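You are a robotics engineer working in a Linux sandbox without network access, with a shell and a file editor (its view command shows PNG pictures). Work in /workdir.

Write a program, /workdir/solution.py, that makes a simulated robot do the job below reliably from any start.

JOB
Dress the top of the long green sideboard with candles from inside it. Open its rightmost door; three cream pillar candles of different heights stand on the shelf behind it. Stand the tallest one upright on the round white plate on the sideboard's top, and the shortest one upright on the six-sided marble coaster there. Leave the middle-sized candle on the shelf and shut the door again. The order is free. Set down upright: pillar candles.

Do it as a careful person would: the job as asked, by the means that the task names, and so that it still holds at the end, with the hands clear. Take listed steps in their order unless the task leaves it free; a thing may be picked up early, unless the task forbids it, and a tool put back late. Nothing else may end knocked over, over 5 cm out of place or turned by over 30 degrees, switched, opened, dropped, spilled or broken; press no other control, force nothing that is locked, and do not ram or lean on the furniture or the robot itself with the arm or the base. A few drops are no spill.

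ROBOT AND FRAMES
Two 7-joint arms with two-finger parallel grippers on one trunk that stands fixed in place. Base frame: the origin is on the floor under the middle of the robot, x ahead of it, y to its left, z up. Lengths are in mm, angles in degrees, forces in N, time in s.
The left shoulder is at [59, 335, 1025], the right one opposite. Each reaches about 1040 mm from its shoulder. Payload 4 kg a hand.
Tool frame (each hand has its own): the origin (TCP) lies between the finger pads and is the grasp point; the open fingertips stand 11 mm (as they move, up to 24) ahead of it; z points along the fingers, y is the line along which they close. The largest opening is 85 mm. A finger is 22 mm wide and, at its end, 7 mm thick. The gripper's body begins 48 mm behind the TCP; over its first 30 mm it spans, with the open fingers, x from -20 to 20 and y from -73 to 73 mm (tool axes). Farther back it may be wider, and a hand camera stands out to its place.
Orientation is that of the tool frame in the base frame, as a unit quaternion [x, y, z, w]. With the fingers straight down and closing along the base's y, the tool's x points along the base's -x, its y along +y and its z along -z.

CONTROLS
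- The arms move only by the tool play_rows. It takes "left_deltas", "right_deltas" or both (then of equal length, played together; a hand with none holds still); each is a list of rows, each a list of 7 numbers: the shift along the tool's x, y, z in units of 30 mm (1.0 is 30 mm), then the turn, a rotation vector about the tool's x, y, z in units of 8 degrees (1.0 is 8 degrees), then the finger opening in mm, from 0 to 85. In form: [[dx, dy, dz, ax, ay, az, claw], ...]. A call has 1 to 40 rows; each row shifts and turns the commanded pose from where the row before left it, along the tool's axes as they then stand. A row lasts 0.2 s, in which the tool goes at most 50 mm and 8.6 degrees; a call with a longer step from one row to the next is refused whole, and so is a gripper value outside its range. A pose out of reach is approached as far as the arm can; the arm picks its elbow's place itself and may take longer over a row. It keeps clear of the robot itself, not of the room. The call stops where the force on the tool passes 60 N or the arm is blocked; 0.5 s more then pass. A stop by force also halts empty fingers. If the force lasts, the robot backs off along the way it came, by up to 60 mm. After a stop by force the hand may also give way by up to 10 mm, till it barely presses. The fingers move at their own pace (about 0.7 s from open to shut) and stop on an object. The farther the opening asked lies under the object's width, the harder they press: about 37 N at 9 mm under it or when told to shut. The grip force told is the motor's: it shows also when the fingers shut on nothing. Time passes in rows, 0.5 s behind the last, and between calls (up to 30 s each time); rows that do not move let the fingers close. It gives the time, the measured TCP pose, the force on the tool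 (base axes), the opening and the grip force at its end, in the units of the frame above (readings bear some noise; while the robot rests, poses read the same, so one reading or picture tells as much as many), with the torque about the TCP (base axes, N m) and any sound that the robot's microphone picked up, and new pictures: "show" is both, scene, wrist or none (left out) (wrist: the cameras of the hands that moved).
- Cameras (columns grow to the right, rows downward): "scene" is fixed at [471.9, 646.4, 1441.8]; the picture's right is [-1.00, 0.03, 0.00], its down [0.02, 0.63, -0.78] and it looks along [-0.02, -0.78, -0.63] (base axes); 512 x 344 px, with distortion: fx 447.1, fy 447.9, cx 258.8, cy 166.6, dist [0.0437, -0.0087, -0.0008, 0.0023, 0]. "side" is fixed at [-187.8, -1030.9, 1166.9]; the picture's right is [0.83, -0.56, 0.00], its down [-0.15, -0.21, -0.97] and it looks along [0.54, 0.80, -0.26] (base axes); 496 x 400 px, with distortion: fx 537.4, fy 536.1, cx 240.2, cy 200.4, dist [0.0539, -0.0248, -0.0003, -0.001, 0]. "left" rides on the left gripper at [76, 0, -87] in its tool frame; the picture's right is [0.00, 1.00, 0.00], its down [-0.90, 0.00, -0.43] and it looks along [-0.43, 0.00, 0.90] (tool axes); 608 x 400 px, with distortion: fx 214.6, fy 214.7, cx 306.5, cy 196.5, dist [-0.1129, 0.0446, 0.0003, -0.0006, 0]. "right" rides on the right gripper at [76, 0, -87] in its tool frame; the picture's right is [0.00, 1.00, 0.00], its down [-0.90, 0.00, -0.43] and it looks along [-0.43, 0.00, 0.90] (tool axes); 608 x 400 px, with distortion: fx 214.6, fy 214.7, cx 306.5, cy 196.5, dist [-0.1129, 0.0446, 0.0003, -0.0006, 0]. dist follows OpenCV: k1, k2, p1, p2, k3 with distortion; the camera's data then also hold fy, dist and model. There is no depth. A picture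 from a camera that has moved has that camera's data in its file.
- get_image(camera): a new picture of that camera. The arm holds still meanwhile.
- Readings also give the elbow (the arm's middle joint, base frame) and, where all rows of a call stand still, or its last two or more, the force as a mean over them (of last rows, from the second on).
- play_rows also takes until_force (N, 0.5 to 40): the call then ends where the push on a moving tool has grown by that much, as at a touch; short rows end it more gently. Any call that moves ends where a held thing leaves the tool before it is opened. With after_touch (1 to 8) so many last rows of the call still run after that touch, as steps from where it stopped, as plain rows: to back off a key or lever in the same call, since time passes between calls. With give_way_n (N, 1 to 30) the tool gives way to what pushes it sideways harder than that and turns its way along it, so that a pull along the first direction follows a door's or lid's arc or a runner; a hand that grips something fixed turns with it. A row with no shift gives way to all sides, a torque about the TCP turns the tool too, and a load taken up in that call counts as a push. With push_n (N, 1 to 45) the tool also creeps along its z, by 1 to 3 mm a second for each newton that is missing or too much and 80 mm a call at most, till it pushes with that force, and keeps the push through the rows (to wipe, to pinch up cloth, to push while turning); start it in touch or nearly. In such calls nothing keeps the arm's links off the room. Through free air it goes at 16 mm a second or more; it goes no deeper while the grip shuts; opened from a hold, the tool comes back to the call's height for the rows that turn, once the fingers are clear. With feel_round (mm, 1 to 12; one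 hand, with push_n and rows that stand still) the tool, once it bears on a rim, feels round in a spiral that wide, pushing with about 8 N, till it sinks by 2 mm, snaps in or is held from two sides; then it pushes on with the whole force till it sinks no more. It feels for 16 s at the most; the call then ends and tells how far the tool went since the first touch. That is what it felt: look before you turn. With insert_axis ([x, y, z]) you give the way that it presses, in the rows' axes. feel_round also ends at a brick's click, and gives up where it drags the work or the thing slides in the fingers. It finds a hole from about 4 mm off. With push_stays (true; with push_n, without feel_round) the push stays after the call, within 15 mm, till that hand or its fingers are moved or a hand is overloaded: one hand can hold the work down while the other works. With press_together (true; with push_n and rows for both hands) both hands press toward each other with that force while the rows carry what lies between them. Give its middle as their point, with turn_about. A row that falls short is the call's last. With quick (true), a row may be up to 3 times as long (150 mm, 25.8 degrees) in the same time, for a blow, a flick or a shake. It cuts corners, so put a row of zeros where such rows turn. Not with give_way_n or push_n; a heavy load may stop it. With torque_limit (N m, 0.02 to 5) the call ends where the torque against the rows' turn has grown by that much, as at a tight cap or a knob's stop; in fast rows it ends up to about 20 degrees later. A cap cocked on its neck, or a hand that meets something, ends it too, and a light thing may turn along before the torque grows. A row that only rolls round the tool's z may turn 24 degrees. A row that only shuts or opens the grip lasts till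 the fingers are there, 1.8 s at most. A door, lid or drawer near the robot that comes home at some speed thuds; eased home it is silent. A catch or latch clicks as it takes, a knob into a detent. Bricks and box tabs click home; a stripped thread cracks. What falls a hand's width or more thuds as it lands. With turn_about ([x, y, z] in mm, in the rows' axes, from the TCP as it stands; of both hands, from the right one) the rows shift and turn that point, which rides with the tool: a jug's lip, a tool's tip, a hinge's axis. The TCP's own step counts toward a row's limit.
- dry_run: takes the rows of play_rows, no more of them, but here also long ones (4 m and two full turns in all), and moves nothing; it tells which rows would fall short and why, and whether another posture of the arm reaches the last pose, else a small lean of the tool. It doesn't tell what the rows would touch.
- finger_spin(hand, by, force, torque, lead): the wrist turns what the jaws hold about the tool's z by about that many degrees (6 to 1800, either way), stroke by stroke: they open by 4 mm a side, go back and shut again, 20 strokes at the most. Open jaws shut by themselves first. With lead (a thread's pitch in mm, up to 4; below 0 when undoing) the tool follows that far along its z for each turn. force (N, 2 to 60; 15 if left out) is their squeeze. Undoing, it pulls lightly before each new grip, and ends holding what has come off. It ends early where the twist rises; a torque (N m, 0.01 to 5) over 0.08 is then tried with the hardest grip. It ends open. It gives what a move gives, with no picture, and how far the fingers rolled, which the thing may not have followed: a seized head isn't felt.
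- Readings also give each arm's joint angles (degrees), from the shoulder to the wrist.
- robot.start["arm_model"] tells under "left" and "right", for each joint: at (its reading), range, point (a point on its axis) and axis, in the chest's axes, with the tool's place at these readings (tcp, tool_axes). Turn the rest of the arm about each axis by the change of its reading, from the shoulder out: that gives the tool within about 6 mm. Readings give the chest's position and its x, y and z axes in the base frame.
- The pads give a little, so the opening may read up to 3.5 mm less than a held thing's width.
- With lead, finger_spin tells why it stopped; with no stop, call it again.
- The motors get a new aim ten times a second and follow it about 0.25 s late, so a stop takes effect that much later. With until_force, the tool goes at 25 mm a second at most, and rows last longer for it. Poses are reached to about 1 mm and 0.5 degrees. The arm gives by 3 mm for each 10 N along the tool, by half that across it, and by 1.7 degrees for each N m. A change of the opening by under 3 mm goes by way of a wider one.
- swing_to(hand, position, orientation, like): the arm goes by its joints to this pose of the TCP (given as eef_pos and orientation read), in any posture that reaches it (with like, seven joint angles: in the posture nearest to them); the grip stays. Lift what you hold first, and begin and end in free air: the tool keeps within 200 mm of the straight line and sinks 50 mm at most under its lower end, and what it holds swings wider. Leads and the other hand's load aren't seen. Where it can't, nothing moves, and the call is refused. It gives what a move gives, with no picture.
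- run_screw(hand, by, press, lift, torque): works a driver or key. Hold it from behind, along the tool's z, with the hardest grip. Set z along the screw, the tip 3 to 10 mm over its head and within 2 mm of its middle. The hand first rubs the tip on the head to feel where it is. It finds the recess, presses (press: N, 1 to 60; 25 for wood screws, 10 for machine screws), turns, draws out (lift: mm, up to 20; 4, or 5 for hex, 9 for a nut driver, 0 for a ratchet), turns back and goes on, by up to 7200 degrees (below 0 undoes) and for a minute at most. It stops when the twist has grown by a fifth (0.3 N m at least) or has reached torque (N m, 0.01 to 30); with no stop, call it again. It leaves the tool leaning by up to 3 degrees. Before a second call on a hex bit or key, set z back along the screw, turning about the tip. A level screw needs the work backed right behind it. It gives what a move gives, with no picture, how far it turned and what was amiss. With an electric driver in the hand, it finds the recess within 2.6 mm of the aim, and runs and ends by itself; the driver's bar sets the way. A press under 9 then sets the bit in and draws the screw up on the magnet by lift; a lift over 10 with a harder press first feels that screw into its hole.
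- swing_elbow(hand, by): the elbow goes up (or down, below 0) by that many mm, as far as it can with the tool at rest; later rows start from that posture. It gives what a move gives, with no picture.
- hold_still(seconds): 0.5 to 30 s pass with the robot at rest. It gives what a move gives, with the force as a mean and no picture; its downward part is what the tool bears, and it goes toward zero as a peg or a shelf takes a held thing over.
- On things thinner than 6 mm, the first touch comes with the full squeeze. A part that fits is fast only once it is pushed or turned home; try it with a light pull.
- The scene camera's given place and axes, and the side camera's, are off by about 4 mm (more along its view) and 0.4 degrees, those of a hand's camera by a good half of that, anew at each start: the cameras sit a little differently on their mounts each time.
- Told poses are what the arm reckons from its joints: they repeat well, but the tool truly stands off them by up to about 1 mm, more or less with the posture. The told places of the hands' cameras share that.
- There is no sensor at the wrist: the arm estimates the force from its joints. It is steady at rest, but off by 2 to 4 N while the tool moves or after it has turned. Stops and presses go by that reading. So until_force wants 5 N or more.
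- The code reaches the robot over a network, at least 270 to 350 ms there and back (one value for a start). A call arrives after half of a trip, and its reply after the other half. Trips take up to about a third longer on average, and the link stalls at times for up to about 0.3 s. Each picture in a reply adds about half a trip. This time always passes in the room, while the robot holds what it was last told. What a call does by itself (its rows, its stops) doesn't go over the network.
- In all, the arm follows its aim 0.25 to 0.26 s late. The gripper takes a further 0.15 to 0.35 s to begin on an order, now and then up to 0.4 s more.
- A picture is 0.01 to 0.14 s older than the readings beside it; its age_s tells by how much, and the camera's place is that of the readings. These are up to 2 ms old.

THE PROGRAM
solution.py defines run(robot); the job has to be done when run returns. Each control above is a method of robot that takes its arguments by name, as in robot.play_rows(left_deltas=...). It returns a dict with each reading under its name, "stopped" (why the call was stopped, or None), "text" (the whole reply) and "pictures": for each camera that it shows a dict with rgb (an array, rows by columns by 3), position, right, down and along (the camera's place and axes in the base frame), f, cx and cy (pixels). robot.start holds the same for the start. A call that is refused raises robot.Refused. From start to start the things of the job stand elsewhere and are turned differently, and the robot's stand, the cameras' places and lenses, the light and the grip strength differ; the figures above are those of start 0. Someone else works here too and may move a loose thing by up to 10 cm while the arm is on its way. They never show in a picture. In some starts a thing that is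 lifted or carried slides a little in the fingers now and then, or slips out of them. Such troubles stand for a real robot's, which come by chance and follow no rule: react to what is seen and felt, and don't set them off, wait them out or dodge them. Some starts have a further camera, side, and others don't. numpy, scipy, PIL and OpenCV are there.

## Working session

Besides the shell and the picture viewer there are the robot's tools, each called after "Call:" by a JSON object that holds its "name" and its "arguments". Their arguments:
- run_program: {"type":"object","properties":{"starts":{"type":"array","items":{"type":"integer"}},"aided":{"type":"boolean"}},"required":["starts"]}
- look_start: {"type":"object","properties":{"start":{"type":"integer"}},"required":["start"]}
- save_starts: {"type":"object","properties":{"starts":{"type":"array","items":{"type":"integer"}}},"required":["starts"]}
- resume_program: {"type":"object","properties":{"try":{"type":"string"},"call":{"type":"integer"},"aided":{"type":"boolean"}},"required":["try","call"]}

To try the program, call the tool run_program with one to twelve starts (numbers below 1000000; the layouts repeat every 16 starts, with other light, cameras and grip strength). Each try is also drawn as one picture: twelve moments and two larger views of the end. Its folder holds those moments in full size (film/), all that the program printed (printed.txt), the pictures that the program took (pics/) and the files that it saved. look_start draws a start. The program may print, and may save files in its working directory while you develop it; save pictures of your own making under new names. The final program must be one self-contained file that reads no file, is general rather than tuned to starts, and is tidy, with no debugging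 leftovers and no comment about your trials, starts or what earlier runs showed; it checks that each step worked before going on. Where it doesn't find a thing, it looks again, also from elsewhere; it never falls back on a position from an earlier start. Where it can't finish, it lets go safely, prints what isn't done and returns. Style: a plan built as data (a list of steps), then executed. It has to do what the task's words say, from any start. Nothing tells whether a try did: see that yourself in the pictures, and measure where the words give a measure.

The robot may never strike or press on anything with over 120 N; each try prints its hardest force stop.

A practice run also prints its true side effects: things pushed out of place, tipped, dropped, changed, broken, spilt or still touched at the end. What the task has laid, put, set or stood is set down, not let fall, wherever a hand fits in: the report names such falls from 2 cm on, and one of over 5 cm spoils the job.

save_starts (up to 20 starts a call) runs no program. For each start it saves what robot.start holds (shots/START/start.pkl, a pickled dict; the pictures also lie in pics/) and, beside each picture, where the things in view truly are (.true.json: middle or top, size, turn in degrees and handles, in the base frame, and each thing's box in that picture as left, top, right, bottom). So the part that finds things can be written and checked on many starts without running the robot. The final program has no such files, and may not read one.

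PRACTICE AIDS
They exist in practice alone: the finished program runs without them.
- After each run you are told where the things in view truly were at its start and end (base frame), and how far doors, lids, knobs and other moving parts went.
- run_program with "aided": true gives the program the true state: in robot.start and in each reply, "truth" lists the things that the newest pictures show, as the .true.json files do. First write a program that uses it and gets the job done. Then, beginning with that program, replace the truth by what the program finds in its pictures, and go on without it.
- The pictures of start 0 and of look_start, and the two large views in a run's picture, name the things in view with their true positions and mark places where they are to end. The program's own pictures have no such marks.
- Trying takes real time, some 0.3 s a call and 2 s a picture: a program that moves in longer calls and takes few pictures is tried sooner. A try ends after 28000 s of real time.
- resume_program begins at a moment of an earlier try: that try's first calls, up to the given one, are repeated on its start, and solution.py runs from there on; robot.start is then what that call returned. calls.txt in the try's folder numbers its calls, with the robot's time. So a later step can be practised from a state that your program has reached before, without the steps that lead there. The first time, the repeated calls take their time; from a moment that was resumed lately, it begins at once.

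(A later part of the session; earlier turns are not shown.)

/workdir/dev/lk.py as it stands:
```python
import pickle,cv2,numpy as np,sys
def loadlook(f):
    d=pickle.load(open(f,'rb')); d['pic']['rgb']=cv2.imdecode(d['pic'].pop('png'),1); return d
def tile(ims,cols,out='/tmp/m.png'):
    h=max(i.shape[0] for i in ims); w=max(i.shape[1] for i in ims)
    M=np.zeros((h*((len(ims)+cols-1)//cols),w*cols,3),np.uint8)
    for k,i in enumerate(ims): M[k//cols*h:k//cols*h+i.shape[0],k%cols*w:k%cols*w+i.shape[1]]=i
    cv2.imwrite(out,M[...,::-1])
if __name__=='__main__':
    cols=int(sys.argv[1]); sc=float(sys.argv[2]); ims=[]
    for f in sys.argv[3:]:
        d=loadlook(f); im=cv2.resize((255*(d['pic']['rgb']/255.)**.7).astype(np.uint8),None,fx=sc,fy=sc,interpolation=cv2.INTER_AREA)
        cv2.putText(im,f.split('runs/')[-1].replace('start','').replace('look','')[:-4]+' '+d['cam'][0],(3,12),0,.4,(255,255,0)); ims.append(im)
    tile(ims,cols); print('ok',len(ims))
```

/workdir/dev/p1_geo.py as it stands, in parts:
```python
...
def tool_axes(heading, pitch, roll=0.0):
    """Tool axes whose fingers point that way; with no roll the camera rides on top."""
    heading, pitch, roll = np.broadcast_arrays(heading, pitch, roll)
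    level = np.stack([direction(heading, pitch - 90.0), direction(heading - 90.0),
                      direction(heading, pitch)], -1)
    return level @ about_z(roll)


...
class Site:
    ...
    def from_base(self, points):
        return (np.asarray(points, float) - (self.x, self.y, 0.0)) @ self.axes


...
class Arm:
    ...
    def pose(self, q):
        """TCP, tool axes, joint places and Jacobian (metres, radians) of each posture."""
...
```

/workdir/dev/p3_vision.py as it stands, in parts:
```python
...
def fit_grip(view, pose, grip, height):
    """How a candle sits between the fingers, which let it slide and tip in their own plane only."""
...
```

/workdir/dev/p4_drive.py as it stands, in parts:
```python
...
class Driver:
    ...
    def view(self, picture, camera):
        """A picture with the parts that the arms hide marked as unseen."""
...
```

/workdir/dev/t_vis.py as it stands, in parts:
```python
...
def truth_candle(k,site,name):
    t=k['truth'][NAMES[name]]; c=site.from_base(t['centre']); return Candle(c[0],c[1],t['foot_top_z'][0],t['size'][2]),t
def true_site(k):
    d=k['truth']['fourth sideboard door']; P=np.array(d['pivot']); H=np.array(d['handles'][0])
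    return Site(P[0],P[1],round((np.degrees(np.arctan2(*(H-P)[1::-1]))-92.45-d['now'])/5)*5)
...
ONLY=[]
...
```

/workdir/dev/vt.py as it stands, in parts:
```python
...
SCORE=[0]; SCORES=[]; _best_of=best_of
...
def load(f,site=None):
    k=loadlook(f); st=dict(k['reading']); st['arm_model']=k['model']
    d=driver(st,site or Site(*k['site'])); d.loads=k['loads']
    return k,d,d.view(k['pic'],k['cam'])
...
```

```bash
cd /workdir/dev; cat d_log.py d_force.py ev.py t5.py t_vis.py; ls /workdir /workdir/*/ | head -80
```

```text
# ---- development only: logging wrapper
import pickle as _pk, time as _time, sys as _sys
_log = open('log.txt', 'w')
def LOG(*a):
    print(*a, file=_log, flush=True)
def _f(x, n=0):
    return '[' + ' '.join(f'{v:.{n}f}' for v in np.ravel(x)) + ']'
class Spy:
    def __init__(s, robot):
        s.r = robot; s.start = robot.start; s.Refused = robot.Refused; s.truth = {}; s.n = 0; s.job = None; s.last = robot.start; s.calls = 0; s.seen = {}; globals()['SPY'] = s
        s.note(robot.start)
    def note(s, r):
        for t in r.get('truth', []) or []: s.truth[t['name']] = t
    def where(s):
        f = _sys._getframe(2); names = []
        while f:
            if f.f_code.co_name not in ('play', 'glide', '<genexpr>', '<module>', 'run', '_run') and 'self' in f.f_locals and isinstance(f.f_locals['self'], (Driver, Errand)): names.append(f.f_code.co_name)
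            f = f.f_back
        return '<'.join([n for n in names if n not in ('look', 'move', 'go', '_new_start', 'travel')][:3])
    def told(s, w, h, r):
        s.last = r; s.note(r); s.calls += 1
        j = s.job
        extra = [l for l in r['text'].split('\n') if not l.startswith(('t:', 'left_', 'right_', 'chest', 'left joints', 'right joints'))]
        aim = j.aimed.get(h)
        LOG(s.calls, f"t={r['t']}", w, h[0], _f(j.site.from_base(r[h + '_eef_pos']), 1), 'e=%.1f' % length(aim[0] - j.site.from_base(r[h + '_eef_pos'])) if aim else '', 'F', _f(np.array(r[h + '_wrist_force']) @ j.site.axes), 'gap', r[h + '_finger_gap'], 'q', _f(r[h + '_joint angles']), r['stopped'] or '', ' | '.join(extra))
    def play_rows(s, **k):
        r = s.r.play_rows(**k); s.told(s.where(), 'left' if 'left_deltas' in k else 'right', r); return r
    def hold_still(s, **k):
        r = s.r.hold_still(**k); s.told(s.where(), 'left', r); return r
    def swing_to(s, **k):
        try: r = s.r.swing_to(**k)
        except s.r.Refused as e:
            LOG('REFUSED', s.where(), e, _f(k['like'])); raise
        s.told(s.where() + ' dq=%.0f' % np.abs(np.array(r[k['hand'] + '_joint angles']) - k['like']).max(), k['hand'], r); return r
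    def get_image(s, **k):
        r = s.r.get_image(**k); s.note(r); s.n += 1; s.calls += 1
        w = s.where(); j = s.job; ex = []
        for t in r.get('truth', []) or []:
            if any(x in t['name'] for x in ('candle', 'plate', 'coaster')):
                c = j.site.from_base(t['centre']); old = s.seen.get(t['name']); s.seen[t['name']] = c
                near = [h for h in HANDS if length(j.pose(h)[0] - c) < 90 and 'candle' in t['name']]
                if near: ex.append(f"{t['name'][:5]}-tcp{_f(c - j.pose(near[0])[0])} tilt{t.get('tilt')} z{t['foot_top_z'][0]:.0f}")
                elif old is not None and length(old - c) > 3: ex.append(f"MOVED {t['name']} {_f(old)}->{_f(c)} tilt{t.get('tilt')}")
        LOG(s.calls, 'look', s.n, k['camera'], w, *ex)
        p = dict(r['pictures'][k['camera']]); p['png'] = cv2.imencode('.png', p.pop('rgb'))[1]
        j = s.job
        _pk.dump(dict(pic=p, cam=k['camera'], where=w, truth=dict(s.truth), reading={a: b for a, b in s.last.items() if a != 'pictures'}, model=s.start['arm_model'],
                      site=(j.site.x, j.site.y, j.site.yaw), door=j.door, candles={n: (c.u, c.v, c.z, c.height) for n, c in j.candles.items()}, stands=dict(j.stands), loads=dict(j.loads), errand=getattr(s, 'errand', None) and dict(grip=s.errand.grip, name=s.errand.name, height=s.errand.height, hand=s.errand.hand)), open(f'look{s.n:02d}.pkl', 'wb'))
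        return r
_init, _start_route, _run = Job.__init__, Job.start_route, run
def _new_init(self, robot):
    robot.job = self; _init(self, robot)
def _new_start(self, routes, *a, **k):
    r = _start_route(self, routes, *a, **k)
    if r is None: LOG('ROUTE none of', len(routes)); return r
    LOG('ROUTE', r['hand'], ' '.join(f'{n}={v:.0f}' for n, v in r.items() if np.ndim(v) == 0 and n != 'hand'), 'end', _f(r['q']), 'cpu %.0f' % _time.process_time())
    return r
Job.__init__, Job.start_route = _new_init, _new_start
_einit = Errand.__init__
def _new_einit(self, *a):
    _einit(self, *a); SPY.errand = self
Errand.__init__ = _new_einit
Failure.__init__ = lambda self, *a: (LOG('FAILURE', *a), Exception.__init__(self, *a))[1]
def run(robot):
    _run(Spy(robot)); LOG('END cpu %.0f' % _time.process_time())
# ---- development only: forced mishaps
import os as _os, re as _re
_S = int(_re.search(r'start(\d+)', _os.getcwd())[1]); _F = {48: 'shift', 54: 'shift', 57: 'shift lost', 51: 'again first', 52: 'again tab', 49: 'back lost', 56: 'back letgo', 58: 'losttop'}.get(_S, '').split(); LOG('FORCE', _F)
def _once(k):
    if k in _F: _F.remove(k); LOG('FAILURE forced', k); return True
_choices = Job.choices
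def _c(self, name, stand):
    if name == 'shortest' and _once('shift'): return (c for c in _choices(self, name, stand) if c[1] == 'middle')
    return _choices(self, name, stand)
Job.choices = _c
_isp = Job.is_placed; _n = {}
def _i(self, name, *a):
    r = _isp(self, name, *a); _n[name] = _n.get(name, 0) + 1
    return r and not ('again' in _F and _n[name] == 1)
Job.is_placed = _i
_fv = Job.first_views
def _v(self):
    g = _fv(self)
    if _once('first'): [next(g) for _ in range(6)]
    return g
Job.first_views = _v
_tt = Job.take_tab
def _t(self, *a):
    if self.door > 30 and _once('tab'): self.door -= 1.3
    return _tt(self, *a)
Job.take_tab = _t
_hv = Errand.hover
def _h(self):
    p = _hv(self)
    if self.name == 'shortest' and _once('back'):
        if _once('letgo'): self.trail.append((self.trail[-1][0] + (0, 0, 0), self.trail[-1][1])); self.job.move, m = (lambda *a: (setattr(self.job, 'move', m), (_ for _ in ()).throw(Failure('forced')))), self.job.move
        raise Failure('forced')
    if _once('losttop'):
        self.go(drawn_back(p, 0, 12) + (-12, 25, 0, 0), 10); self.job.set_gap(self.hand, OPEN_GAP); raise Failure('forced')
    return p
Errand.hover = _h
_go = Errand.go
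def _g(self, place, stride):
    _go(self, place, stride)
    if 'drawn' in self.route and np.array_equal(place, self.route['drawn']) and self.name == 'tallest' and _once('lost'):
        self.job.set_gap(self.hand, OPEN_GAP); raise Failure('forced')
Errand.go = _g
import sys,re,glob
for pat in sys.argv[1:]:
  for d in sorted(glob.glob(f'/workdir/runs/{pat}*/log.txt'),key=lambda f:(f.split('_')[0],int(re.search(r'start(\d+)',f)[1]))):
    out=[]; last={}
    for l in open(d):
        l=l.strip(); n=l.split()[0]
        if l.startswith('ROUTE') and 'angle' not in l:
            g=dict(re.findall(r'(\w+)=(-?\d+)',l)); out.append('R('+l.split()[1][0]+' '+' '.join(k[0]+g[k] for k in('margin','heading','pitch','roll','under','gap') if k in g)+')' if g else l); last={}
        elif l.startswith(('FAILURE','REFUSED')): out.append(l[:110])
        elif l.startswith('END'): out.append(l)
        for m in re.finditer(r'MOVED (\w+).*?(\[.*?\]->\[.*?\] tilt\d+)',l):
            if True: out.append(f'{n}:MOVED {m[1]} {m[2]}')
        m=re.search(r'(\w+) ?-tcp\[(.*?)\] tilt(\d+) z(\d+)',l)
        if m and 'check_grip' in l:
            z=float(m[2].split()[2]); k=m[1]
            if k not in last: last[k]=z
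            if abs(z-last[k])>3 or int(m[3])>1 or ('lift' in l and int(m[4])<485): out.append(f'{n}:slide {k} {m[2]} t{m[3]} z{m[4]}'); last[k]=z
        if ' t=' in l:
            tail=l.split(']')[-1].strip()
            if tail and not ('set_down' in l and 'force on the tool changed' in tail) and not ('follow_arc' in l and 'force on the tool changed' in tail): out.append(f'{n}:{l.split()[2]} {tail[:130]}')
    print(d.split('/')[-2].replace('start',''),' | '.join(out))
exec(open('/workdir/dev/t_vis.py').read().split("ONLY=[]")[0]); ONLY=[]
def variant(name):
    def cm(view,inside):
        e=Edges(view)
        if name=='any': return e.match
        c=Edges(view,{'cream':CREAM,'chroma':(-1.5,0,1.5),'mix':(-1.2,0,1.5)}[name])
        return lambda l,x:(c.match(l,x)+e.match(l,x))/2
    return cm
def job(f):
    global candle_match
    k=loadlook(f)
    if 'check_grip' not in k['where'] or k['errand']['grip']['roll']: return None
    k,d,v=load(f,true_site(k)); e=k['errand']; T,t=truth_candle(k,d.site,e['name']); pose=d.pose(e['hand'])
    if T.z>700 and not OUT: return None
    d.loads={e['hand']:[]}; v=d.view(k['pic'],k['cam']); rng=np.random.default_rng(len(f)+int(f[-6:-4])); res={}
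    G=dict(e['grip']); G['rise']-=rng.uniform(0,16); G['ahead']-=rng.uniform(0,12)
    for n in NAMESV:
        candle_match=variant(n); best=[]
        global best_of
        bo=best_of
        def spy(*a,**kw):
            r=bo(*a,**kw); best.append(r); return r
        best_of=spy; fit_grip(v,pose,G,t['size'][2]); best_of=bo
        (rise,ahead,pitch,_),sc=best[0]
        up=pose[1]@tool_axes(0.,pitch,0).T; foot=pose[0]+up@(ahead,0,-rise); dc=(foot+up[:,2]*t['size'][2]/2-d.site.from_base(t['centre']))@up
        res[n]=(dc[0],dc[2],np.degrees(np.arcsin(length(up[:2,2])))-t['tilt'],sc)
    return f[14:-4],e['name'],res
NAMESV=sys.argv[2].split(','); OUT=len(sys.argv)>3
fs=sorted(glob.glob(f'/workdir/runs/{sys.argv[1]}/look*.pkl'))
with Pool(2) as P: R=[r for r in P.map(job,fs,8) if r]
np.set_printoptions(precision=2)
for n in NAMESV:
    E=np.array([r[2][n] for r in R]); print(n,len(E),'mean',E.mean(0),'sd',E.std(0),'min score %.2f'%E[:,3].min())
    for i in np.argsort(-np.abs(E[:,:2]).max(1))[:3]: print('   ',R[i][0],R[i][1],E[i])
exec(open('/workdir/dev/vt.py').read())
import re,collections
from multiprocessing import Pool
NAMES={'tallest':'tall pillar candle','middle':'medium pillar candle','shortest':'short pillar candle'}
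def truth_candle(k,site,name):
    t=k['truth'][NAMES[name]]; c=site.from_base(t['centre']); return Candle(c[0],c[1],t['foot_top_z'][0],t['size'][2]),t
def true_site(k):
    d=k['truth']['fourth sideboard door']; P=np.array(d['pivot']); H=np.array(d['handles'][0])
    return Site(P[0],P[1],round((np.degrees(np.arctan2(*(H-P)[1::-1]))-92.45-d['now'])/5)*5)
def one(f,show=False):
    k=loadlook(f); w=k['where']; out=[]; rng=np.random.default_rng(0)
    kind=next((x for x in ('find_sideboard','see_door','find_stands','see_stand','find_candles','close_in','check_grip','is_placed') if x in w),None)
    if kind is None or (ONLY and kind not in ONLY): return out
    k,d,v=load(f,true_site(k)); site=d.site; t0=time.time(); lines=[]
    def add(kind,err,extra=''): out.append((kind,f[14:-4],SCORE[0],None if err is None else np.atleast_1d(err),extra,time.time()-t0))
    if kind=='find_sideboard':
        S=find_site(v,(span(0,40,6),span(505,40,6),span(0,4,4))); add('site',S and np.r_[site.from_base(S.to_base(np.array([0,TAB_V,0])))[:2]-(0,TAB_V),S.yaw-site.yaw])
    elif kind=='see_door':
        a=find_door(v); add('door',None if a is None else a-k['truth']['fourth sideboard door']['now'])
    elif kind in('find_stands','see_stand'):
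        e=k['errand']
        for name in (STANDS if kind=='find_stands' else ['plate' if e['name']=='tallest' else 'coaster']):
            for c in k['candles'].values():
                if c[2]>700: v.hide_candle(Candle(*c))
            at=find_stand(v,STANDS[name],None if kind=='find_stands' else k['stands'][name]+rng.normal(0,3,2)); T=site.from_base(k['truth']['side plate' if name=='plate' else 'marble coaster']['centre'])[:2]
            add(name+('' if kind=='find_stands' else '-placed' if 'is_placed' in w else '-hover'),None if at is None else at-T)
            if at is not None: lines.append(vectors(*at,STANDS[name].rim_z)+STANDS[name].radius*direction(np.arange(0,361,10)))
    elif kind=='find_candles':
        SCORES.clear(); found=find_shelf_candles(v); left=list(found)
        for c in found: lines+=candle_outline(v.eye,c.foot[None],c.height)
        for n in NAMES:
            if NAMES[n] not in k['truth']: continue
            T,_=truth_candle(k,site,n)
            if abs(T.z-SHELF_Z)>5: continue
            c=next((c for c in found if length(c.foot-T.foot)<40),None); SCORE[0]=SCORES[found.index(c)] if c else SCORES[-1]
            add('shelf' if 'fetch' not in w else 'reshelf',c and np.r_[(c.foot-T.foot)[:2],c.height-T.height],n)
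            if c: left.remove(c)
        for c in left: SCORE[0]=SCORES[found.index(c)]; add('FALSE',np.r_[c.foot[:2],c.height])
        SCORE[0]=SCORES[-1]; add('reject',[0])
    elif kind in('close_in','is_placed'):
        n=k['errand']['name']; T,_=truth_candle(k,site,n); G=Candle(*k['candles'][n]); G=replace(G,u=G.u+rng.normal(0,3),v=G.v+rng.normal(0,3),height=G.height+rng.normal(0,1.5))
        c=fit_candle(v,G)
        if c: lines+=candle_outline(v.eye,c.foot[None],c.height)
        if length(T.foot-G.foot)>25: add('moved',[0 if c is None else 99])
        else: add(kind+('-near' if length(v.eye-T.foot)<230 and kind=='close_in' else ''),c and np.r_[(c.foot-T.foot)[:2],c.height-T.height],n)
    elif kind=='check_grip':
        e=k['errand']; T,t=truth_candle(k,site,e['name']); pose=d.pose(e['hand']); d.loads={e['hand']:[]}; v=d.view(k['pic'],k['cam'])
        g=fit_grip(v,pose,e['grip'],e['height'])
        if g:
            up=pose[1]@tool_axes(0.,g['pitch'],g['roll']).T; foot=pose[0]+up@(g['ahead'],0,-g['rise']); lines+=candle_outline(v.eye,foot[None],e['height'],up[None])
            dc=(foot+up[:,2]*e['height']/2-site.from_base(t['centre']))@up; tilt=np.degrees(np.arcsin(length(up[:2,2])))
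        add('grip-'+('in' if T.z<700 else 'out')+('180' if e['grip']['roll'] else ''),g and np.r_[dc[0],dc[2],tilt-t['tilt']],f"{e['name']} tilt {t['tilt']}")
    if show:
        im=canvas(v,k['pic']['rgb'],1,False); draw(im,v,lines); cv2.putText(im,f[14:-4]+' %.2f'%SCORE[0],(3,12),0,.45,(255,255,0)); return im
    return out
ONLY=[]
import os
exec(os.environ.get('SET',''))
if __name__=='__main__':
    if sys.argv[1]=='show':
        ims=[one(f'/workdir/runs/{f}.pkl',True) for f in sys.argv[2:]]; tile([cv2.resize(i,None,fx=.85,fy=.85,interpolation=cv2.INTER_AREA) for i in ims],3); print('ok'); sys.exit()
    ONLY=sys.argv[2:]
    fs=sorted(glob.glob(f'/workdir/runs/{sys.argv[1]}/look*.pkl'))
    with Pool(2) as P: res=sum(P.map(one,fs,4),[])
    by=collections.defaultdict(list)
    for r in res: by[r[0]].append(r)
    for kind,rs in sorted(by.items()):
        ok=[r for r in rs if r[3] is not None]; E=np.array([r[3] for r in ok]); S=np.array([r[2] for r in ok])
        print(f'== {kind}: {len(ok)}/{len(rs)}','' if not ok else f'score {S.min():.2f}/{np.median(S):.2f}/{S.max():.2f} mean {np.median(E,0)} sd {E.std(0)} t {np.mean([r[5] for r in rs]):.1f}')
        lim=1 if kind=='door' else 6
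        bad=[r for r in rs if r[3] is None or np.abs(r[3]).max()>lim]
        for r in sorted(bad,key=lambda r:-99 if r[3] is None else -np.abs(r[3]).max())[:int(os.environ.get('N',3))]: print('   ',r[1],'%.2f'%r[2],r[3],r[4])
        if len(bad)>3: print('    ...',len(bad))
/workdir:
dev
pics
runs
shots
solution.py
start0

/workdir/dev/:
base.py
build.sh
d_force.py
d_log.py
d_truth.py
e1.py
e2.py
e3.py
ev.py
kin0.py
layouts.py
lk.py
mcA.txt
mcB.txt
mont.py
old_p4_job.py
p1_geo.py
p2_plan.py
p3_vision.py
p4_drive.py
p5_job.py
t1.py
t2.py
t3.py
t4.py
t5.py
t9.py
t9b.py
t_mc.py
t_mc2.py
t_plan.py
t_site.py
t_vis.py
viz.py
vt.py

/workdir/pics/:
m_left_0.png
m_left_1.png
m_right_0.png
m_right_1.png
m_scene_0.png
m_scene_1.png
m_side_0.png
m_side_1.png
z.png

/workdir/runs/:
002_start9
003_start0
004_start1
004_start10
004_start11
004_start12
004_start2
004_start3
004_start4
004_start5
004_start6
004_start7
004_start8
004_start9
005_start0
005_start4
005_start9
006_start0
006_start1
006_start2
006_start3
006_start4
006_start5
```

```bash
cd /workdir/dev; export OMP_NUM_THREADS=1 OPENBLAS_NUM_THREADS=1; cat vt.py; ls /workdir/runs | sed 's/_.*//' | uniq -c | tr '\n' ' '; time python3 t5.py '01[234]*' cream,any,chroma,mix
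```

```text
import sys,time,glob,pickle
sys.path.insert(0,'/workdir/dev')
exec(open('/workdir/dev/p1_geo.py').read()+open('/workdir/dev/p2_plan.py').read()+open('/workdir/dev/p3_vision.py').read()+open('/workdir/dev/p4_drive.py').read())
SCORE=[0]; SCORES=[]; _best_of=best_of
def best_of(*a,**k):
    r=_best_of(*a,**k); SCORE[0]=r[1]
    if k.get('tries')==10: SCORES.append(r[1])
    return r
from lk import loadlook,tile
np.set_printoptions(precision=1,suppress=True,linewidth=200)
class FakeRobot:
    def __init__(s,start): s.start=start
def driver(start,site=None):
    d=Driver(FakeRobot(start))
    if site: d.set_site(site)
    return d
def load(f,site=None):
    k=loadlook(f); st=dict(k['reading']); st['arm_model']=k['model']
    d=driver(st,site or Site(*k['site'])); d.loads=k['loads']
    return k,d,d.view(k['pic'],k['cam'])
def canvas(view,rgb,sc=1,mask=True):
    im=(255*(rgb/255.)**.75)
    if mask: im[view.clear==0]=im[view.clear==0]*.6+(60,0,60)
    return cv2.resize(im.astype(np.uint8),None,fx=sc,fy=sc,interpolation=cv2.INTER_CUBIC)
def draw(im,view,lines,col=(255,0,0),sc=1):
    for l in lines:
        p=(view.project(np.reshape(l,(-1,3)))+.5+.5j)*sc-.5-.5j
        cv2.polylines(im,[np.clip(vectors(p.real,p.imag)*16,-1e6,1e6).astype(np.int32)],False,col,1,cv2.LINE_AA,4)
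      1 002       1 003      12 004       3 005       8 006       1 007       4 008      12 009       1 010       6 012       8 013       8 014       1 015       1 016 cream 50 mean [ 0.25 -2.22  1.    0.47] sd [2.48 2.93 1.46 0.11] min score 0.30
    014_start57/look41 shortest [ 3.53 -8.25  0.64  0.61]
    014_start57/look52 middle [ 4.12 -8.18  2.1   0.45]
    014_start57/look33 middle [ 2.94 -7.71  0.44  0.45]
any 50 mean [ 0.56 -2.47  1.33  0.53] sd [2.69 2.72 1.53 0.1 ] min score 0.36
    014_start57/look52 middle [ 4.95 -8.99  4.21  0.42]
    014_start57/look41 shortest [ 3.63 -8.34  0.58  0.66]
    014_start57/look33 middle [ 3.01 -7.83  0.69  0.49]
chroma 50 mean [ 0.14 -2.3   0.85  0.51] sd [2.62 2.61 1.45 0.1 ] min score 0.33
    014_start57/look41 shortest [ 3.52 -8.21  0.53  0.61]
    014_start57/look33 middle [ 2.88 -7.71  0.54  0.51]
    014_start57/look52 middle [ 3.18 -7.46  0.24  0.48]
mix 50 mean [ 0.28 -2.34  0.88  0.49] sd [2.47 2.58 1.46 0.1 ] min score 0.33
    014_start57/look41 shortest [ 3.64 -8.25  0.64  0.62]
    014_start57/look52 middle [ 4.   -8.06  1.99  0.48]
    014_start57/look33 middle [ 2.99 -7.71  0.54  0.48]
real	1m51.193s
user	3m33.232s
sys	0m2.074s
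```

```bash
cd /workdir/dev; grep -n -A22 'ROUTE' /workdir/runs/014_start51/log.txt | sed -n '1,200p' | cut -c1-230 | grep -v 'dq=' | tail -60
```

```text
29-26 t=58.7 follow_arc<lead_door<open_door l [-399.3 244.7 739.0] e=1.0 F [-3 -1 1] gap 33.6 q [68 46 1 104 10 35 -131]  
30-27 t=62.2 follow_arc<lead_door<open_door l [-445.2 143.5 739.3] e=1.7 F [-0 0 1] gap 33.6 q [77 53 4 85 2 48 -145]  
31-28 t=64.6 set_gap<lead_door<open_door l [-445.2 143.6 739.5] e=1.6 F [0 0 1] gap 62.3 q [77 53 4 86 2 48 -145]  
32-29 t=67.4 lead_door<open_door l [-448.1 132.9 814.8] e=1.7 F [-0 -1 -1] gap 62.3 q [77 46 3 81 3 58 -145]  
33-30 look 9 left search<see_door<lead_door
34-31 t=70.0 set_gap<take_post<search l [-448.2 132.9 814.6] e=1.5 F [-0 -1 -1] gap 85.1 q [77 46 3 81 3 58 -145]  
37-34 look 10 left search<find_candles
43:ROUTE right margin=21 cost=5 mass=0 gap=85 heading=-35 pitch=18 roll=0 under=42 ahead=0 rise=75 lift=14 tier=1 seed=10 reach=125 aside=70 veer=0 back=40 bearing=0 shift=0 swerve=-25 facing=-6 spot=0 last=-60 lead_in=0 height=59
44-40 look 11 right close_in<run_errand<fetch
45-41 t=111.9 _g<close_in<run_errand r [-13.7 232.9 560.3] e=1.2 F [-4 -3 -1] gap 85.1 q [60 103 20 51 63 61 -148]  
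46-42 look 12 right close_in<run_errand<fetch
47-FAILURE the tallest candle is not as it was seen before
48-43 t=114.1 turn_back<run_errand<fetch r [-13.8 233.1 560.3] e=1.1 F [-5 -3 -1] gap 85.1 q [60 103 20 51 63 61 -148]  
49-44 t=116.3 turn_back<run_errand<fetch r [-62.4 252.8 565.4] e=0.8 F [-4 -2 -2] gap 85.1 q [65 101 18 56 61 63 -151]  
51-46 look 13 right search<find_candles<run_errand
54:ROUTE right margin=22 cost=3 mass=0 gap=85 heading=-25 pitch=22 roll=0 under=75 ahead=0 rise=64 lift=14 tier=1 seed=1 reach=125 aside=140 veer=0 back=40 bearing=0 shift=0 swerve=-25 facing=-5 spot=0 last=-45 lead_in=0 height=59
55-49 look 14 right close_in<run_errand<fetch
56-50 t=128.6 _g<close_in<run_errand r [-29.7 272.3 550.3] e=1.0 F [-3 -2 -1] gap 85.1 q [66 101 25 61 66 49 -153]  
57-51 look 15 right close_in<run_errand<fetch
58-52 t=131.7 _g<close_in<run_errand r [1.0 236.7 546.9] e=1.4 F [-3 -2 -2] gap 85.1 q [63 102 28 63 68 44 -156]  
59-53 look 16 right close_in<run_errand<fetch
60-54 t=134.9 _g<close_in<run_errand r [31.2 203.7 543.2] e=0.3 F [-3 -2 -2] gap 85.1 q [60 103 31 63 71 40 -158]  
61-55 look 17 right close_in<run_errand<fetch
62-56 t=138.3 _g<close_in<run_errand r [61.9 167.9 539.4] e=0.5 F [-4 -2 -1] gap 85.1 q [56 104 35 62 73 36 -161]  
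63-57 look 18 right close_in<run_errand<fetch
64-58 t=141.5 _g<close_in<run_errand r [98.2 150.8 539.4] e=0.4 F [-3 -1 -1] gap 85.1 q [51 105 36 57 74 35 -157]  
65-59 look 19 right close_in<run_errand<fetch tall -tcp[77 -38 6] tilt0 z475
66-60 t=144.8 _g<close_in<run_errand r [129.8 135.6 539.0] e=1.2 F [-3 -1 -1] gap 85.1 q [47 106 36 52 73 35 -153]  
67-61 look 20 right close_in<run_errand<fetch tall -tcp[45 -23 6] tilt0 z475
68-62 t=147.9 _g<close_in<run_errand r [174.7 115.0 539.1] e=0.5 F [-3 -2 -1] gap 85.1 q [39 108 35 42 72 35 -145]  
69-63 t=149.6 set_gap<lift<run_errand r [174.5 114.9 539.7] e=0.7 F [-4 -4 -1] gap 69.2 q [39 108 36 42 72 35 -145]  
70-64 t=151.6 _g<lift<run_errand r [174.8 115.4 553.4] e=0.4 F [-4 -3 -6] gap 69.2 q [40 106 36 45 72 34 -147]  
71-65 look 21 right check_grip<lift<run_errand tall -tcp[1 -1 5] tilt0 z488
72-66 t=155.0 _g<run_errand<fetch r [138.5 131.9 552.8] e=1.0 F [-3 -3 -6] gap 68.8 q [46 104 36 53 75 34 -153]  
73-67 t=159.0 _g<run_errand<fetch r [-61.2 131.4 552.9] e=1.6 F [-3 -2 -1] gap 69.2 q [57 99 20 63 54 59 -153]  
74-68 t=161.3 _g<run_errand<fetch r [-60.0 132.3 659.8] e=229.4 F [-1 -1 -1] gap 50.4 q [59 85 21 77 56 56 -152] stopped in row 8 (right hand): the held thing left the tool; the commanded pose is now the measured one heard: thud |
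75-FAILURE the right hand ended 229 mm from its goal (stopped in row 8 (right hand): the held thing left the tool; the commanded pose is now the measured one)
76-69 t=163.6 set_gap<release<turn_back r [-61.2 130.7 656.4]  F [-2 -1 -0] gap 85.1 q [59 86 21 77 56 56 -152]  
--
93:ROUTE none of 516
94:ROUTE none of 215
95:ROUTE none of 520
96:ROUTE none of 222
97:ROUTE none of 126
98:ROUTE none of 192
99-FAILURE neither arm has a clear way for the candle
103-REFUSED swing<take_post<watch it found no way there; nothing moved [-8 67 -8 15 -81 19 -103]
107:ROUTE right margin=22 cost=1 mass=0 gap=85 heading=-45 pitch=18 roll=0 under=60 ahead=0 rise=79 lift=14 tier=1 seed=13 reach=125 aside=0 veer=0 back=40 bearing=0 shift=0 swerve=0 facing=-5 spot=0 last=-45 lead_in=0 height=59 w
108-91 look 27 right close_in<run_errand<fetch
109-FAILURE the tallest candle is not as it was seen before
110-92 t=254.2 turn_back<run_errand<fetch r [-62.2 220.9 569.8] e=0.4 F [-3 -2 -2] gap 85.1 q [65 104 27 49 44 66 -142]  
112-94 look 28 right search<find_candles<run_errand
116-98 look 29 left search<find_candles<run_errand
118-100 look 30 right search<find_candles<run_errand
120-102 look 31 left search<find_candles<run_errand
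122-104 look 32 left search<find_candles<run_errand
123-FAILURE could not find the candles on the shelf
124:ROUTE none of 6
125-FAILURE neither arm has a clear way to the door's tab
135-END cpu 240
```

```bash
cd /workdir/dev; cat t4.py; python3 ev.py 006 008 009 012 013 | cut -c1-520
```

```text
import glob,re,numpy as np
n=0
for f in sorted(glob.glob('/workdir/runs/0*/log.txt')):
    seq=[]; 
    def flush():
        global n
        if len(seq)>1:
            n+=1
            d=[(b[0],b[1]-a[1],b[2]) for a,b in zip(seq,seq[1:])]
            if any(np.linalg.norm(x[1])>3 for x in d): print(f.split('/')[-2],name,info,*[f"{w}: fwd{np.hypot(*x[:2]):.0f} dn{-x[2]:.0f} t{t};" for w,x,t in d if np.linalg.norm(x)>3])
    for l in open(f):
        if l.startswith('ROUTE'):
            flush(); seq=[]; g=dict(re.findall(r'(\w+)=(-?\d+)',l)); info=f"p{g.get('pitch')} u{g.get('under')}"
        m=re.search(r'(\w+) ?-tcp\[(.*?)\] tilt(\d+) z(\d+)',l)
        if m and 'check_grip' in l:
            name=m[1]; seq.append((('lift' if 'lift' in l else 'hover')+str(len(seq)),np.array(m[2].split(),float),m[3]))
            if 'lift' in l and int(m[4])<485: print(f.split('/')[-2],name,'LOW at lift',m[2],m[4])
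    flush()
print(n,'carries')
006_0 R(r m12 h-15 p15 r0 u60) | END cpu 10
006_1 R(l m12 h-30 p15 r0 u60) | 34:MOVED tall [210 113 545]->[266 154 545] tilt0 | 36:MOVED medium [187 280 525]->[232 299 525] tilt0 | 37:move<take<fetch left hand out of reach, approached as far as the arm can: row 6 (row 6: joint 4 at its end (1 is at the shoulder); short by 5.0 mm | END cpu 6
006_2 R(r m12 h-15 p15 r0 u60) | 57:put<fetch stopped in row 27 (right hand): the force on the tool changed by as much as was asked; the commanded pose now lies on the row's li | R(l m22 h30 p22 r0 u28) | 95:put<fetch stopped in row 27 (left hand): the force on the tool changed by as much as was asked; the commanded pose now lies on the row's lin | 115:follow_arc<lead_door<shut_door heard: click | END cpu 13
006_3 R(r m12 h-15 p15 r0 u60) | 59:put<fetch stopped in row 27 (right hand): the force on the tool changed by as much as was asked; the commanded pose now lies on the row's li | R(l m20 h15 p22 r0 u28) | 96:put<fetch stopped in row 27 (left hand): the force on the tool changed by as much as was asked; the commanded pose now lies on the row's lin | 116:follow_arc<lead_door<shut_door heard: click | END cpu 14
006_4 R(l m12 h-15 p15 r0 u60) | 55:put<fetch stopped in row 22 (left hand): the force on the tool changed by as much as was asked; the commanded pose now lies on the row's lin | R(l m18 h0 p22 r0 u28) | 90:put<fetch stopped in row 20 (left hand): the force on the tool changed by as much as was asked; the commanded pose now lies on the row's lin | 110:follow_arc<lead_door<shut_door heard: click | END cpu 18
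006_5 R(l m12 h-30 p15 r0 u60) | 33:MOVED tall [184 107 545]->[233 192 545] tilt0 | 35:MOVED medium [187 279 525]->[226 317 525] tilt0 | END cpu 9
006_6 R(l m12 h-30 p15 r0 u60) | 33:MOVED tall [177 133 545]->[193 63 545] tilt0 | 34:move<take<fetch left hand out of reach, approached as far as the arm can: row 12 (row 12: joint 4 at its end (1 is at the shoulder); short by 11.0 | END cpu 6
006_7 R(r m12 h-15 p15 r0 u60) | 55:put<fetch stopped in row 27 (right hand): the force on the tool changed by as much as was asked; the commanded pose now lies on the row's li | R(r m12 h0 p22 r0 u28) | 111:follow_arc<lead_door<shut_door heard: click | END cpu 15
008_9 ROUTE none of 0 | R(r m21 h5 p10 r180 u20 g85) | 51:MOVED tall [213 192 558]->[136 131 545] tilt0 | R(r m22 h-35 p14 r0 u60 g85) | 81:MOVED tall [149 76 895]->[150 75 836] tilt0 | ROUTE none of 0 | ROUTE none of 0 | R(r m8 h5 p30 r0 u30 g79) | 101:MOVED medium [187 279 525]->[192 276 525] tilt0 | 114:MOVED short [103 327 863]->[104 327 805] tilt0 | END cpu 18
008_13 R(r m22 h-15 p14 r0 u60 g85) | 60:MOVED tall [80 130 896]->[81 130 836] tilt0 | R(l m18 h-5 p30 r0 u42 g85) | 94:MOVED short [234 441 861]->[234 442 805] tilt0 | END cpu 12
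008_14 R(l m22 h-15 p14 r0 u60 g85) | 60:MOVED tall [108 98 896]->[109 98 836] tilt0 | R(l m22 h20 p30 r0 u42 g85) | 73:MOVED short [178 433 512]->[163 523 512] tilt0 | FAILURE the shortest candle is not where it was | R(l m16 h45 p26 r0 u42 g85) | 109:MOVED short [112 441 864]->[113 441 805] tilt0 | END cpu 23
008_15 R(l m17 h-30 p18 r0 u60 g85) | 58:MOVED tall [107 99 894]->[106 99 836] tilt0 | R(l m22 h5 p30 r0 u42 g85) | 90:MOVED short [228 441 863]->[228 441 805] tilt0 | END cpu 13
009_0 R(r m22 h-15 p14 r0 u60 g85) | 59:MOVED tall [90 145 895]->[91 146 836] tilt0 | R(l m22 h20 p30 r0 u42 g85) | 83:slide short 18 6 -14 t1 z807 | 92:MOVED short [116 330 863]->[116 329 805] tilt0 | END cpu 18
009_1 R(l m21 h-25 p22 r0 u75 g85) | 57:MOVED tall [187 75 895]->[188 76 836] tilt0 | R(l m20 h10 p30 r0 u42 g85) | 92:MOVED short [143 432 862]->[143 432 805] tilt0 | END cpu 11
009_5 R(l m22 h-20 p14 r0 u60 g85) | 55:MOVED tall [109 99 893]->[110 98 836] tilt0 | R(l m20 h-15 p26 r0 u30 g85) | 88:MOVED short [62 300 864]->[63 301 805] tilt0 | END cpu 16
009_6 R(l m22 h-30 p14 r0 u60 g85) | 58:MOVED tall [88 194 893]->[88 193 836] tilt0 | R(r m14 h10 p22 r0 u42 g85) | FAILURE the right hand ended 13 mm from its goal (out of reach) | 86:turn_back<fetch stopped in row 6 (right hand): the arm was blocked; the commanded pose is now the measured one stops so far: 1 | stopped in row 6  | FAILURE the right hand ended 41 mm from its goal (stopped in row 6 (right hand): the arm was blocked; the comm | END cpu 11
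009_8 R(l m22 h-40 p14 r0 u60 g85) | 49:slide tall 1 -0 -14 t0 z821 | 58:MOVED tall [93 83 895]->[93 82 836] tilt0 | R(r m22 h25 p30 r0 u42 g85) | 90:MOVED short [117 307 863]->[117 305 805] tilt0 | END cpu 19
009_10 R(r m22 h-30 p22 r0 u75 g85) | 38:MOVED tall [186 113 545]->[247 187 545] tilt0 | FAILURE the tallest candle is not where it was | ROUTE none of 0 | R(r m14 h-10 p10 r180 u20 g85) | FAILURE the right hand ended 8 mm from its goal (out of reach) | 79:MOVED tall [247 188 559]->[200 199 545] tilt0 | ROUTE none of 0 | R(r m12 h-10 p14 r180 u20 g85) | 102:MOVED tall [201 199 558]->[138 130 545] tilt0 | R(r m22 h-35 p14 r0 u60 g85) | 122:slide tall -1 1 -20 t1 z815 | 131:MOVED tall [97 106 894]->[98 105 836] tilt0
009_11 R(r m22 h-15 p14 r0 u60 g85) | 55:MOVED tall [192 76 893]->[193 76 836] tilt0
009_12 R(l m22 h-25 p14 r0 u60 g85) | 49:slide tall 1 0 -15 t1 z819 | 55:MOVED tall [136 91 890]->[138 91 836] tilt0 | R(r m16 h-10 p26 r0 u42 g85) | 84:slide short 3 -0 -0 t1 z822 | 90:MOVED short [51 348 860]->[52 348 805] tilt0
009_18 R(r m22 h-15 p22 r0 u75 g85) | 60:MOVED tall [107 99 893]->[108 99 836] tilt0 | R(l m22 h15 p30 r0 u42 g85) | 95:MOVED short [212 472 863]->[212 472 805] tilt0 | END cpu 11
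009_19 R(r m22 h-30 p14 r0 u60 g85) | 52:slide tall -0 0 -17 t2 z817 | 58:MOVED tall [108 102 889]->[110 100 836] tilt0 | R(l m22 h10 p30 r0 u42 g85) | 86:slide short 5 3 -4 t3 z817 | 93:MOVED short [114 280 857]->[115 280 805] tilt0 | END cpu 14
009_20 R(l m22 h0 p22 r0 u75 g85) | 55:MOVED tall [107 98 897]->[107 98 836] tilt0 | R(r m20 h-10 p26 r0 u42 g85) | 92:MOVED short [78 333 863]->[80 333 805] tilt0 | END cpu 25
009_23 R(r m22 h-15 p14 r0 u60 g85) | 57:MOVED tall [122 91 895]->[123 91 836] tilt0 | R(l m22 h-5 p30 r0 u42 g85) | 73:MOVED short [190 382 512]->[251 350 512] tilt0 | FAILURE the shortest candle is not where it was | ROUTE none of 0 | ROUTE none of 0 | ROUTE none of 0 | ROUTE none of 0 | FAILURE neither arm has a clear way for the shortest candle | END cpu 20
012_6 5:MOVED side [89 194 770]->[88 196 770] tilt0 | R(l m22 h-25 p14 r0 u60 g85) | 58:MOVED tall [86 199 895]->[87 201 836] tilt0 | R(l m13 h15 p26 r0 u42 g85) | 88:MOVED short [274 429 861]->[271 421 805] tilt0 | END cpu 31
012_7 R(l m22 h-40 p14 r0 u60 g85) | 56:MOVED tall [119 92 896]->[115 91 836] tilt0 | R(l m22 h-5 p30 r0 u42 g85) | 87:MOVED short [219 440 864]->[216 439 805] tilt0 | END cpu 34
012_9 4:MOVED side [149 76 770]->[147 72 770] tilt0 | 4:MOVED marble [101 327 764]->[100 323 764] tilt0 | ROUTE none of 0 | R(r m13 h-10 p10 r180 u20 g85) | 51:MOVED tall [211 188 545]->[140 130 545] tilt0 | R(r m22 h-25 p14 r0 u60 g85) | 75:slide tall -0 1 -7 t2 z822 | 80:MOVED tall [147 76 894]->[146 76 836] tilt0 | ROUTE none of 0 | ROUTE none of 0 | R(r m5 h5 p30 r0 u42 g79) | FAILURE the shortest candle is not where it was | ROUTE none of 0 | ROUTE none of 0 | R(r m4 h10 p22 r0 u30 g79) | 109:MOVED medium [185
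012_10 R(r m22 h-20 p22 r0 u75 g85) | 47:slide tall 4 -2 -6 t2 z817 | 55:MOVED tall [98 102 895]->[97 106 836] tilt0 | R(l m22 h5 p30 r0 u42 g85) | 88:MOVED short [226 414 862]->[222 418 805] tilt0 | END cpu 31
012_11 4:MOVED side [194 80 770]->[191 77 770] tilt0 | 4:MOVED marble [84 290 764]->[80 287 764] tilt0 | R(l m20 h-15 p10 r0 u75 g85) | FAILURE nothing bears the tallest candle | FAILURE nothing bears the tallest candle | FAILURE nothing bears the tallest candle | END cpu 17
012_12 R(l m22 h-30 p14 r0 u60 g85) | 56:MOVED tall [135 90 891]->[140 91 836] tilt0 | R(l m17 h-10 p26 r0 u42 g85) | 87:MOVED short [53 349 861]->[58 348 805] tilt0 | END cpu 33
013_11 4:MOVED side [194 80 770]->[191 76 770] tilt0 | 4:MOVED marble [84 290 764]->[80 287 764] tilt0 | R(l m22 h-15 p14 r0 u60 g85) | 58:MOVED tall [192 69 894]->[194 74 836] tilt0 | R(l m22 h20 p30 r0 u42 g85) | 89:MOVED short [80 288 864]->[82 293 805] tilt0 | END cpu 36
013_23 R(l m22 h-40 p18 r0 u75 g85) | FAILURE the tallest candle is not as it was seen before | R(l m22 h-45 p14 r0 u60 g85) | 77:MOVED tall [119 95 897]->[111 87 836] tilt0 | R(l m22 h-5 p30 r0 u42 g85) | 108:MOVED short [217 438 865]->[210 435 805] tilt0 | END cpu 45
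013_32 R(r m22 h-15 p14 r0 u60 g85) | 58:MOVED tall [91 145 893]->[96 149 836] tilt0 | R(l m22 h10 p30 r0 u42 g85) | 83:slide short 4 1 6 t2 z824 | 91:MOVED short [103 328 862]->[105 327 805] tilt0 | END cpu 33
013_33 R(r m11 h-15 p22 r0 u60 g85) | 55:MOVED tall [185 74 896]->[186 73 836] tilt0 | R(l m22 h10 p30 r0 u42 g85) | 89:MOVED short [139 432 864]->[141 434 805] tilt0 | END cpu 29
013_34 4:MOVED side [112 106 770]->[108 103 770] tilt0 | 4:MOVED marble [214 477 764]->[210 474 764] tilt0 | R(r m22 h-15 p22 r0 u75 g85) | 51:slide tall -0 0 5 t2 z827 | 56:MOVED tall [98 102 898]->[100 109 836] tilt0 | R(l m22 h15 p30 r0 u42 g85) | 90:MOVED short [205 470 863]->[209 474 805] tilt0 | END cpu 31
013_35 4:MOVED side [108 102 770]->[104 101 770] tilt0 | 4:MOVED marble [117 282 764]->[114 281 764] tilt0 | R(r m22 h-20 p14 r0 u60 g85) | 57:MOVED tall [106 102 896]->[101 102 836] tilt0 | R(l m22 h5 p26 r0 u30 g85) | 83:slide short -4 0 -7 t6 z825 | 86:slide short -4 0 -6 t6 z825 | 91:MOVED short [112 278 866]->[104 280 805] tilt0 | END cpu 31
013_36 R(l m22 h-5 p14 r0 u60 g85) | 53:MOVED tall [104 100 895]->[102 95 836] tilt0 | REFUSED swing<start_route<run_errand it found no way there; nothing moved [-9 83 -53 104 -32 66 126] | R(r m20 h-10 p26 r0 u42 g85) | 79:slide short 11 3 -15 t0 z808 | 87:MOVED short [79 333 863]->[85 330 805] tilt0 | END cpu 34
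013_37 R(l m22 h-20 p14 r0 u60 g85) | 55:MOVED tall [104 101 896]->[100 101 836] tilt0 | REFUSED swing<start_route<run_errand it found no way there; nothing moved [5 66 -32 104 -77 71 117] | R(r m20 h-15 p30 r0 u42 g85) | 89:MOVED short [65 300 864]->[64 300 805] tilt0 | END cpu 38
```

```bash
cd /workdir/dev; export OMP_NUM_THREADS=1 OPENBLAS_NUM_THREADS=1; cat > t6.py <<'EOF'
exec(open('/workdir/dev/t_vis.py').read().split("ONLY=[]")[0]); ONLY=[]
def job(f):
    k=loadlook(f)
    if 'check_grip' not in k['where'] or k['errand']['grip']['roll']: return None
    k,d,v=load(f,true_site(k)); e=k['errand']; T,t=truth_candle(k,d.site,e['name']); pose=d.pose(e['hand'])
    d.loads={e['hand']:[]}; v=d.view(k['pic'],k['cam']); g=fit_grip(v,pose,e['grip'],e['height'])
    if g is None: print('none',f); return None
    up=pose[1]@tool_axes(0.,g['pitch'],0).T; foot=pose[0]+up@(g['ahead'],0,-g['rise']); dc=(foot+up[:,2]*t['size'][2]/2-d.site.from_base(t['centre']))@up
    return f[14:-4],e['name'],'lift' in k['where'],np.array([dc[0],dc[2],g['pitch'],SCORE[0],t['tilt']])
fs=sorted(glob.glob(f'/workdir/runs/{sys.argv[1]}/look*.pkl'))
with Pool(2) as P: R=[r for r in P.map(job,fs,8) if r]
A=[];D=[]
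for f,n,l,e in R:
    if l: ref=e; continue
    A.append(e); D.append(e-ref)
    if np.abs(e-ref)[:3].max()>4: print(f,n,ref,e)
np.set_printoptions(precision=2)
print(len(A),'abs',np.mean(A,0),np.std(A,0),'diff',np.mean(D,0),np.std(D,0))
EOF
time python3 t6.py '01[234]*'
```

```text
none /workdir/runs/014_start49/look12.pkl
none /workdir/runs/014_start51/look21.pkl
013_start11/look12 tallest [-3.9  4.7 14.   0.3  0. ] [-3.1 -1.1 14.8  0.5  0. ]
013_start11/look14 tallest [-3.9  4.7 14.   0.3  0. ] [-2.5 -0.5 15.1  0.6  1. ]
86 abs [ 0.65 -1.37 22.98  0.63  0.85] [2.31 1.47 5.78 0.09 1.11] diff [ 0.59 -0.28  0.58  0.14  0.85] [0.73 0.98 1.   0.07 1.11]
real	1m17.885s
user	2m13.857s
sys	0m2.616s
```

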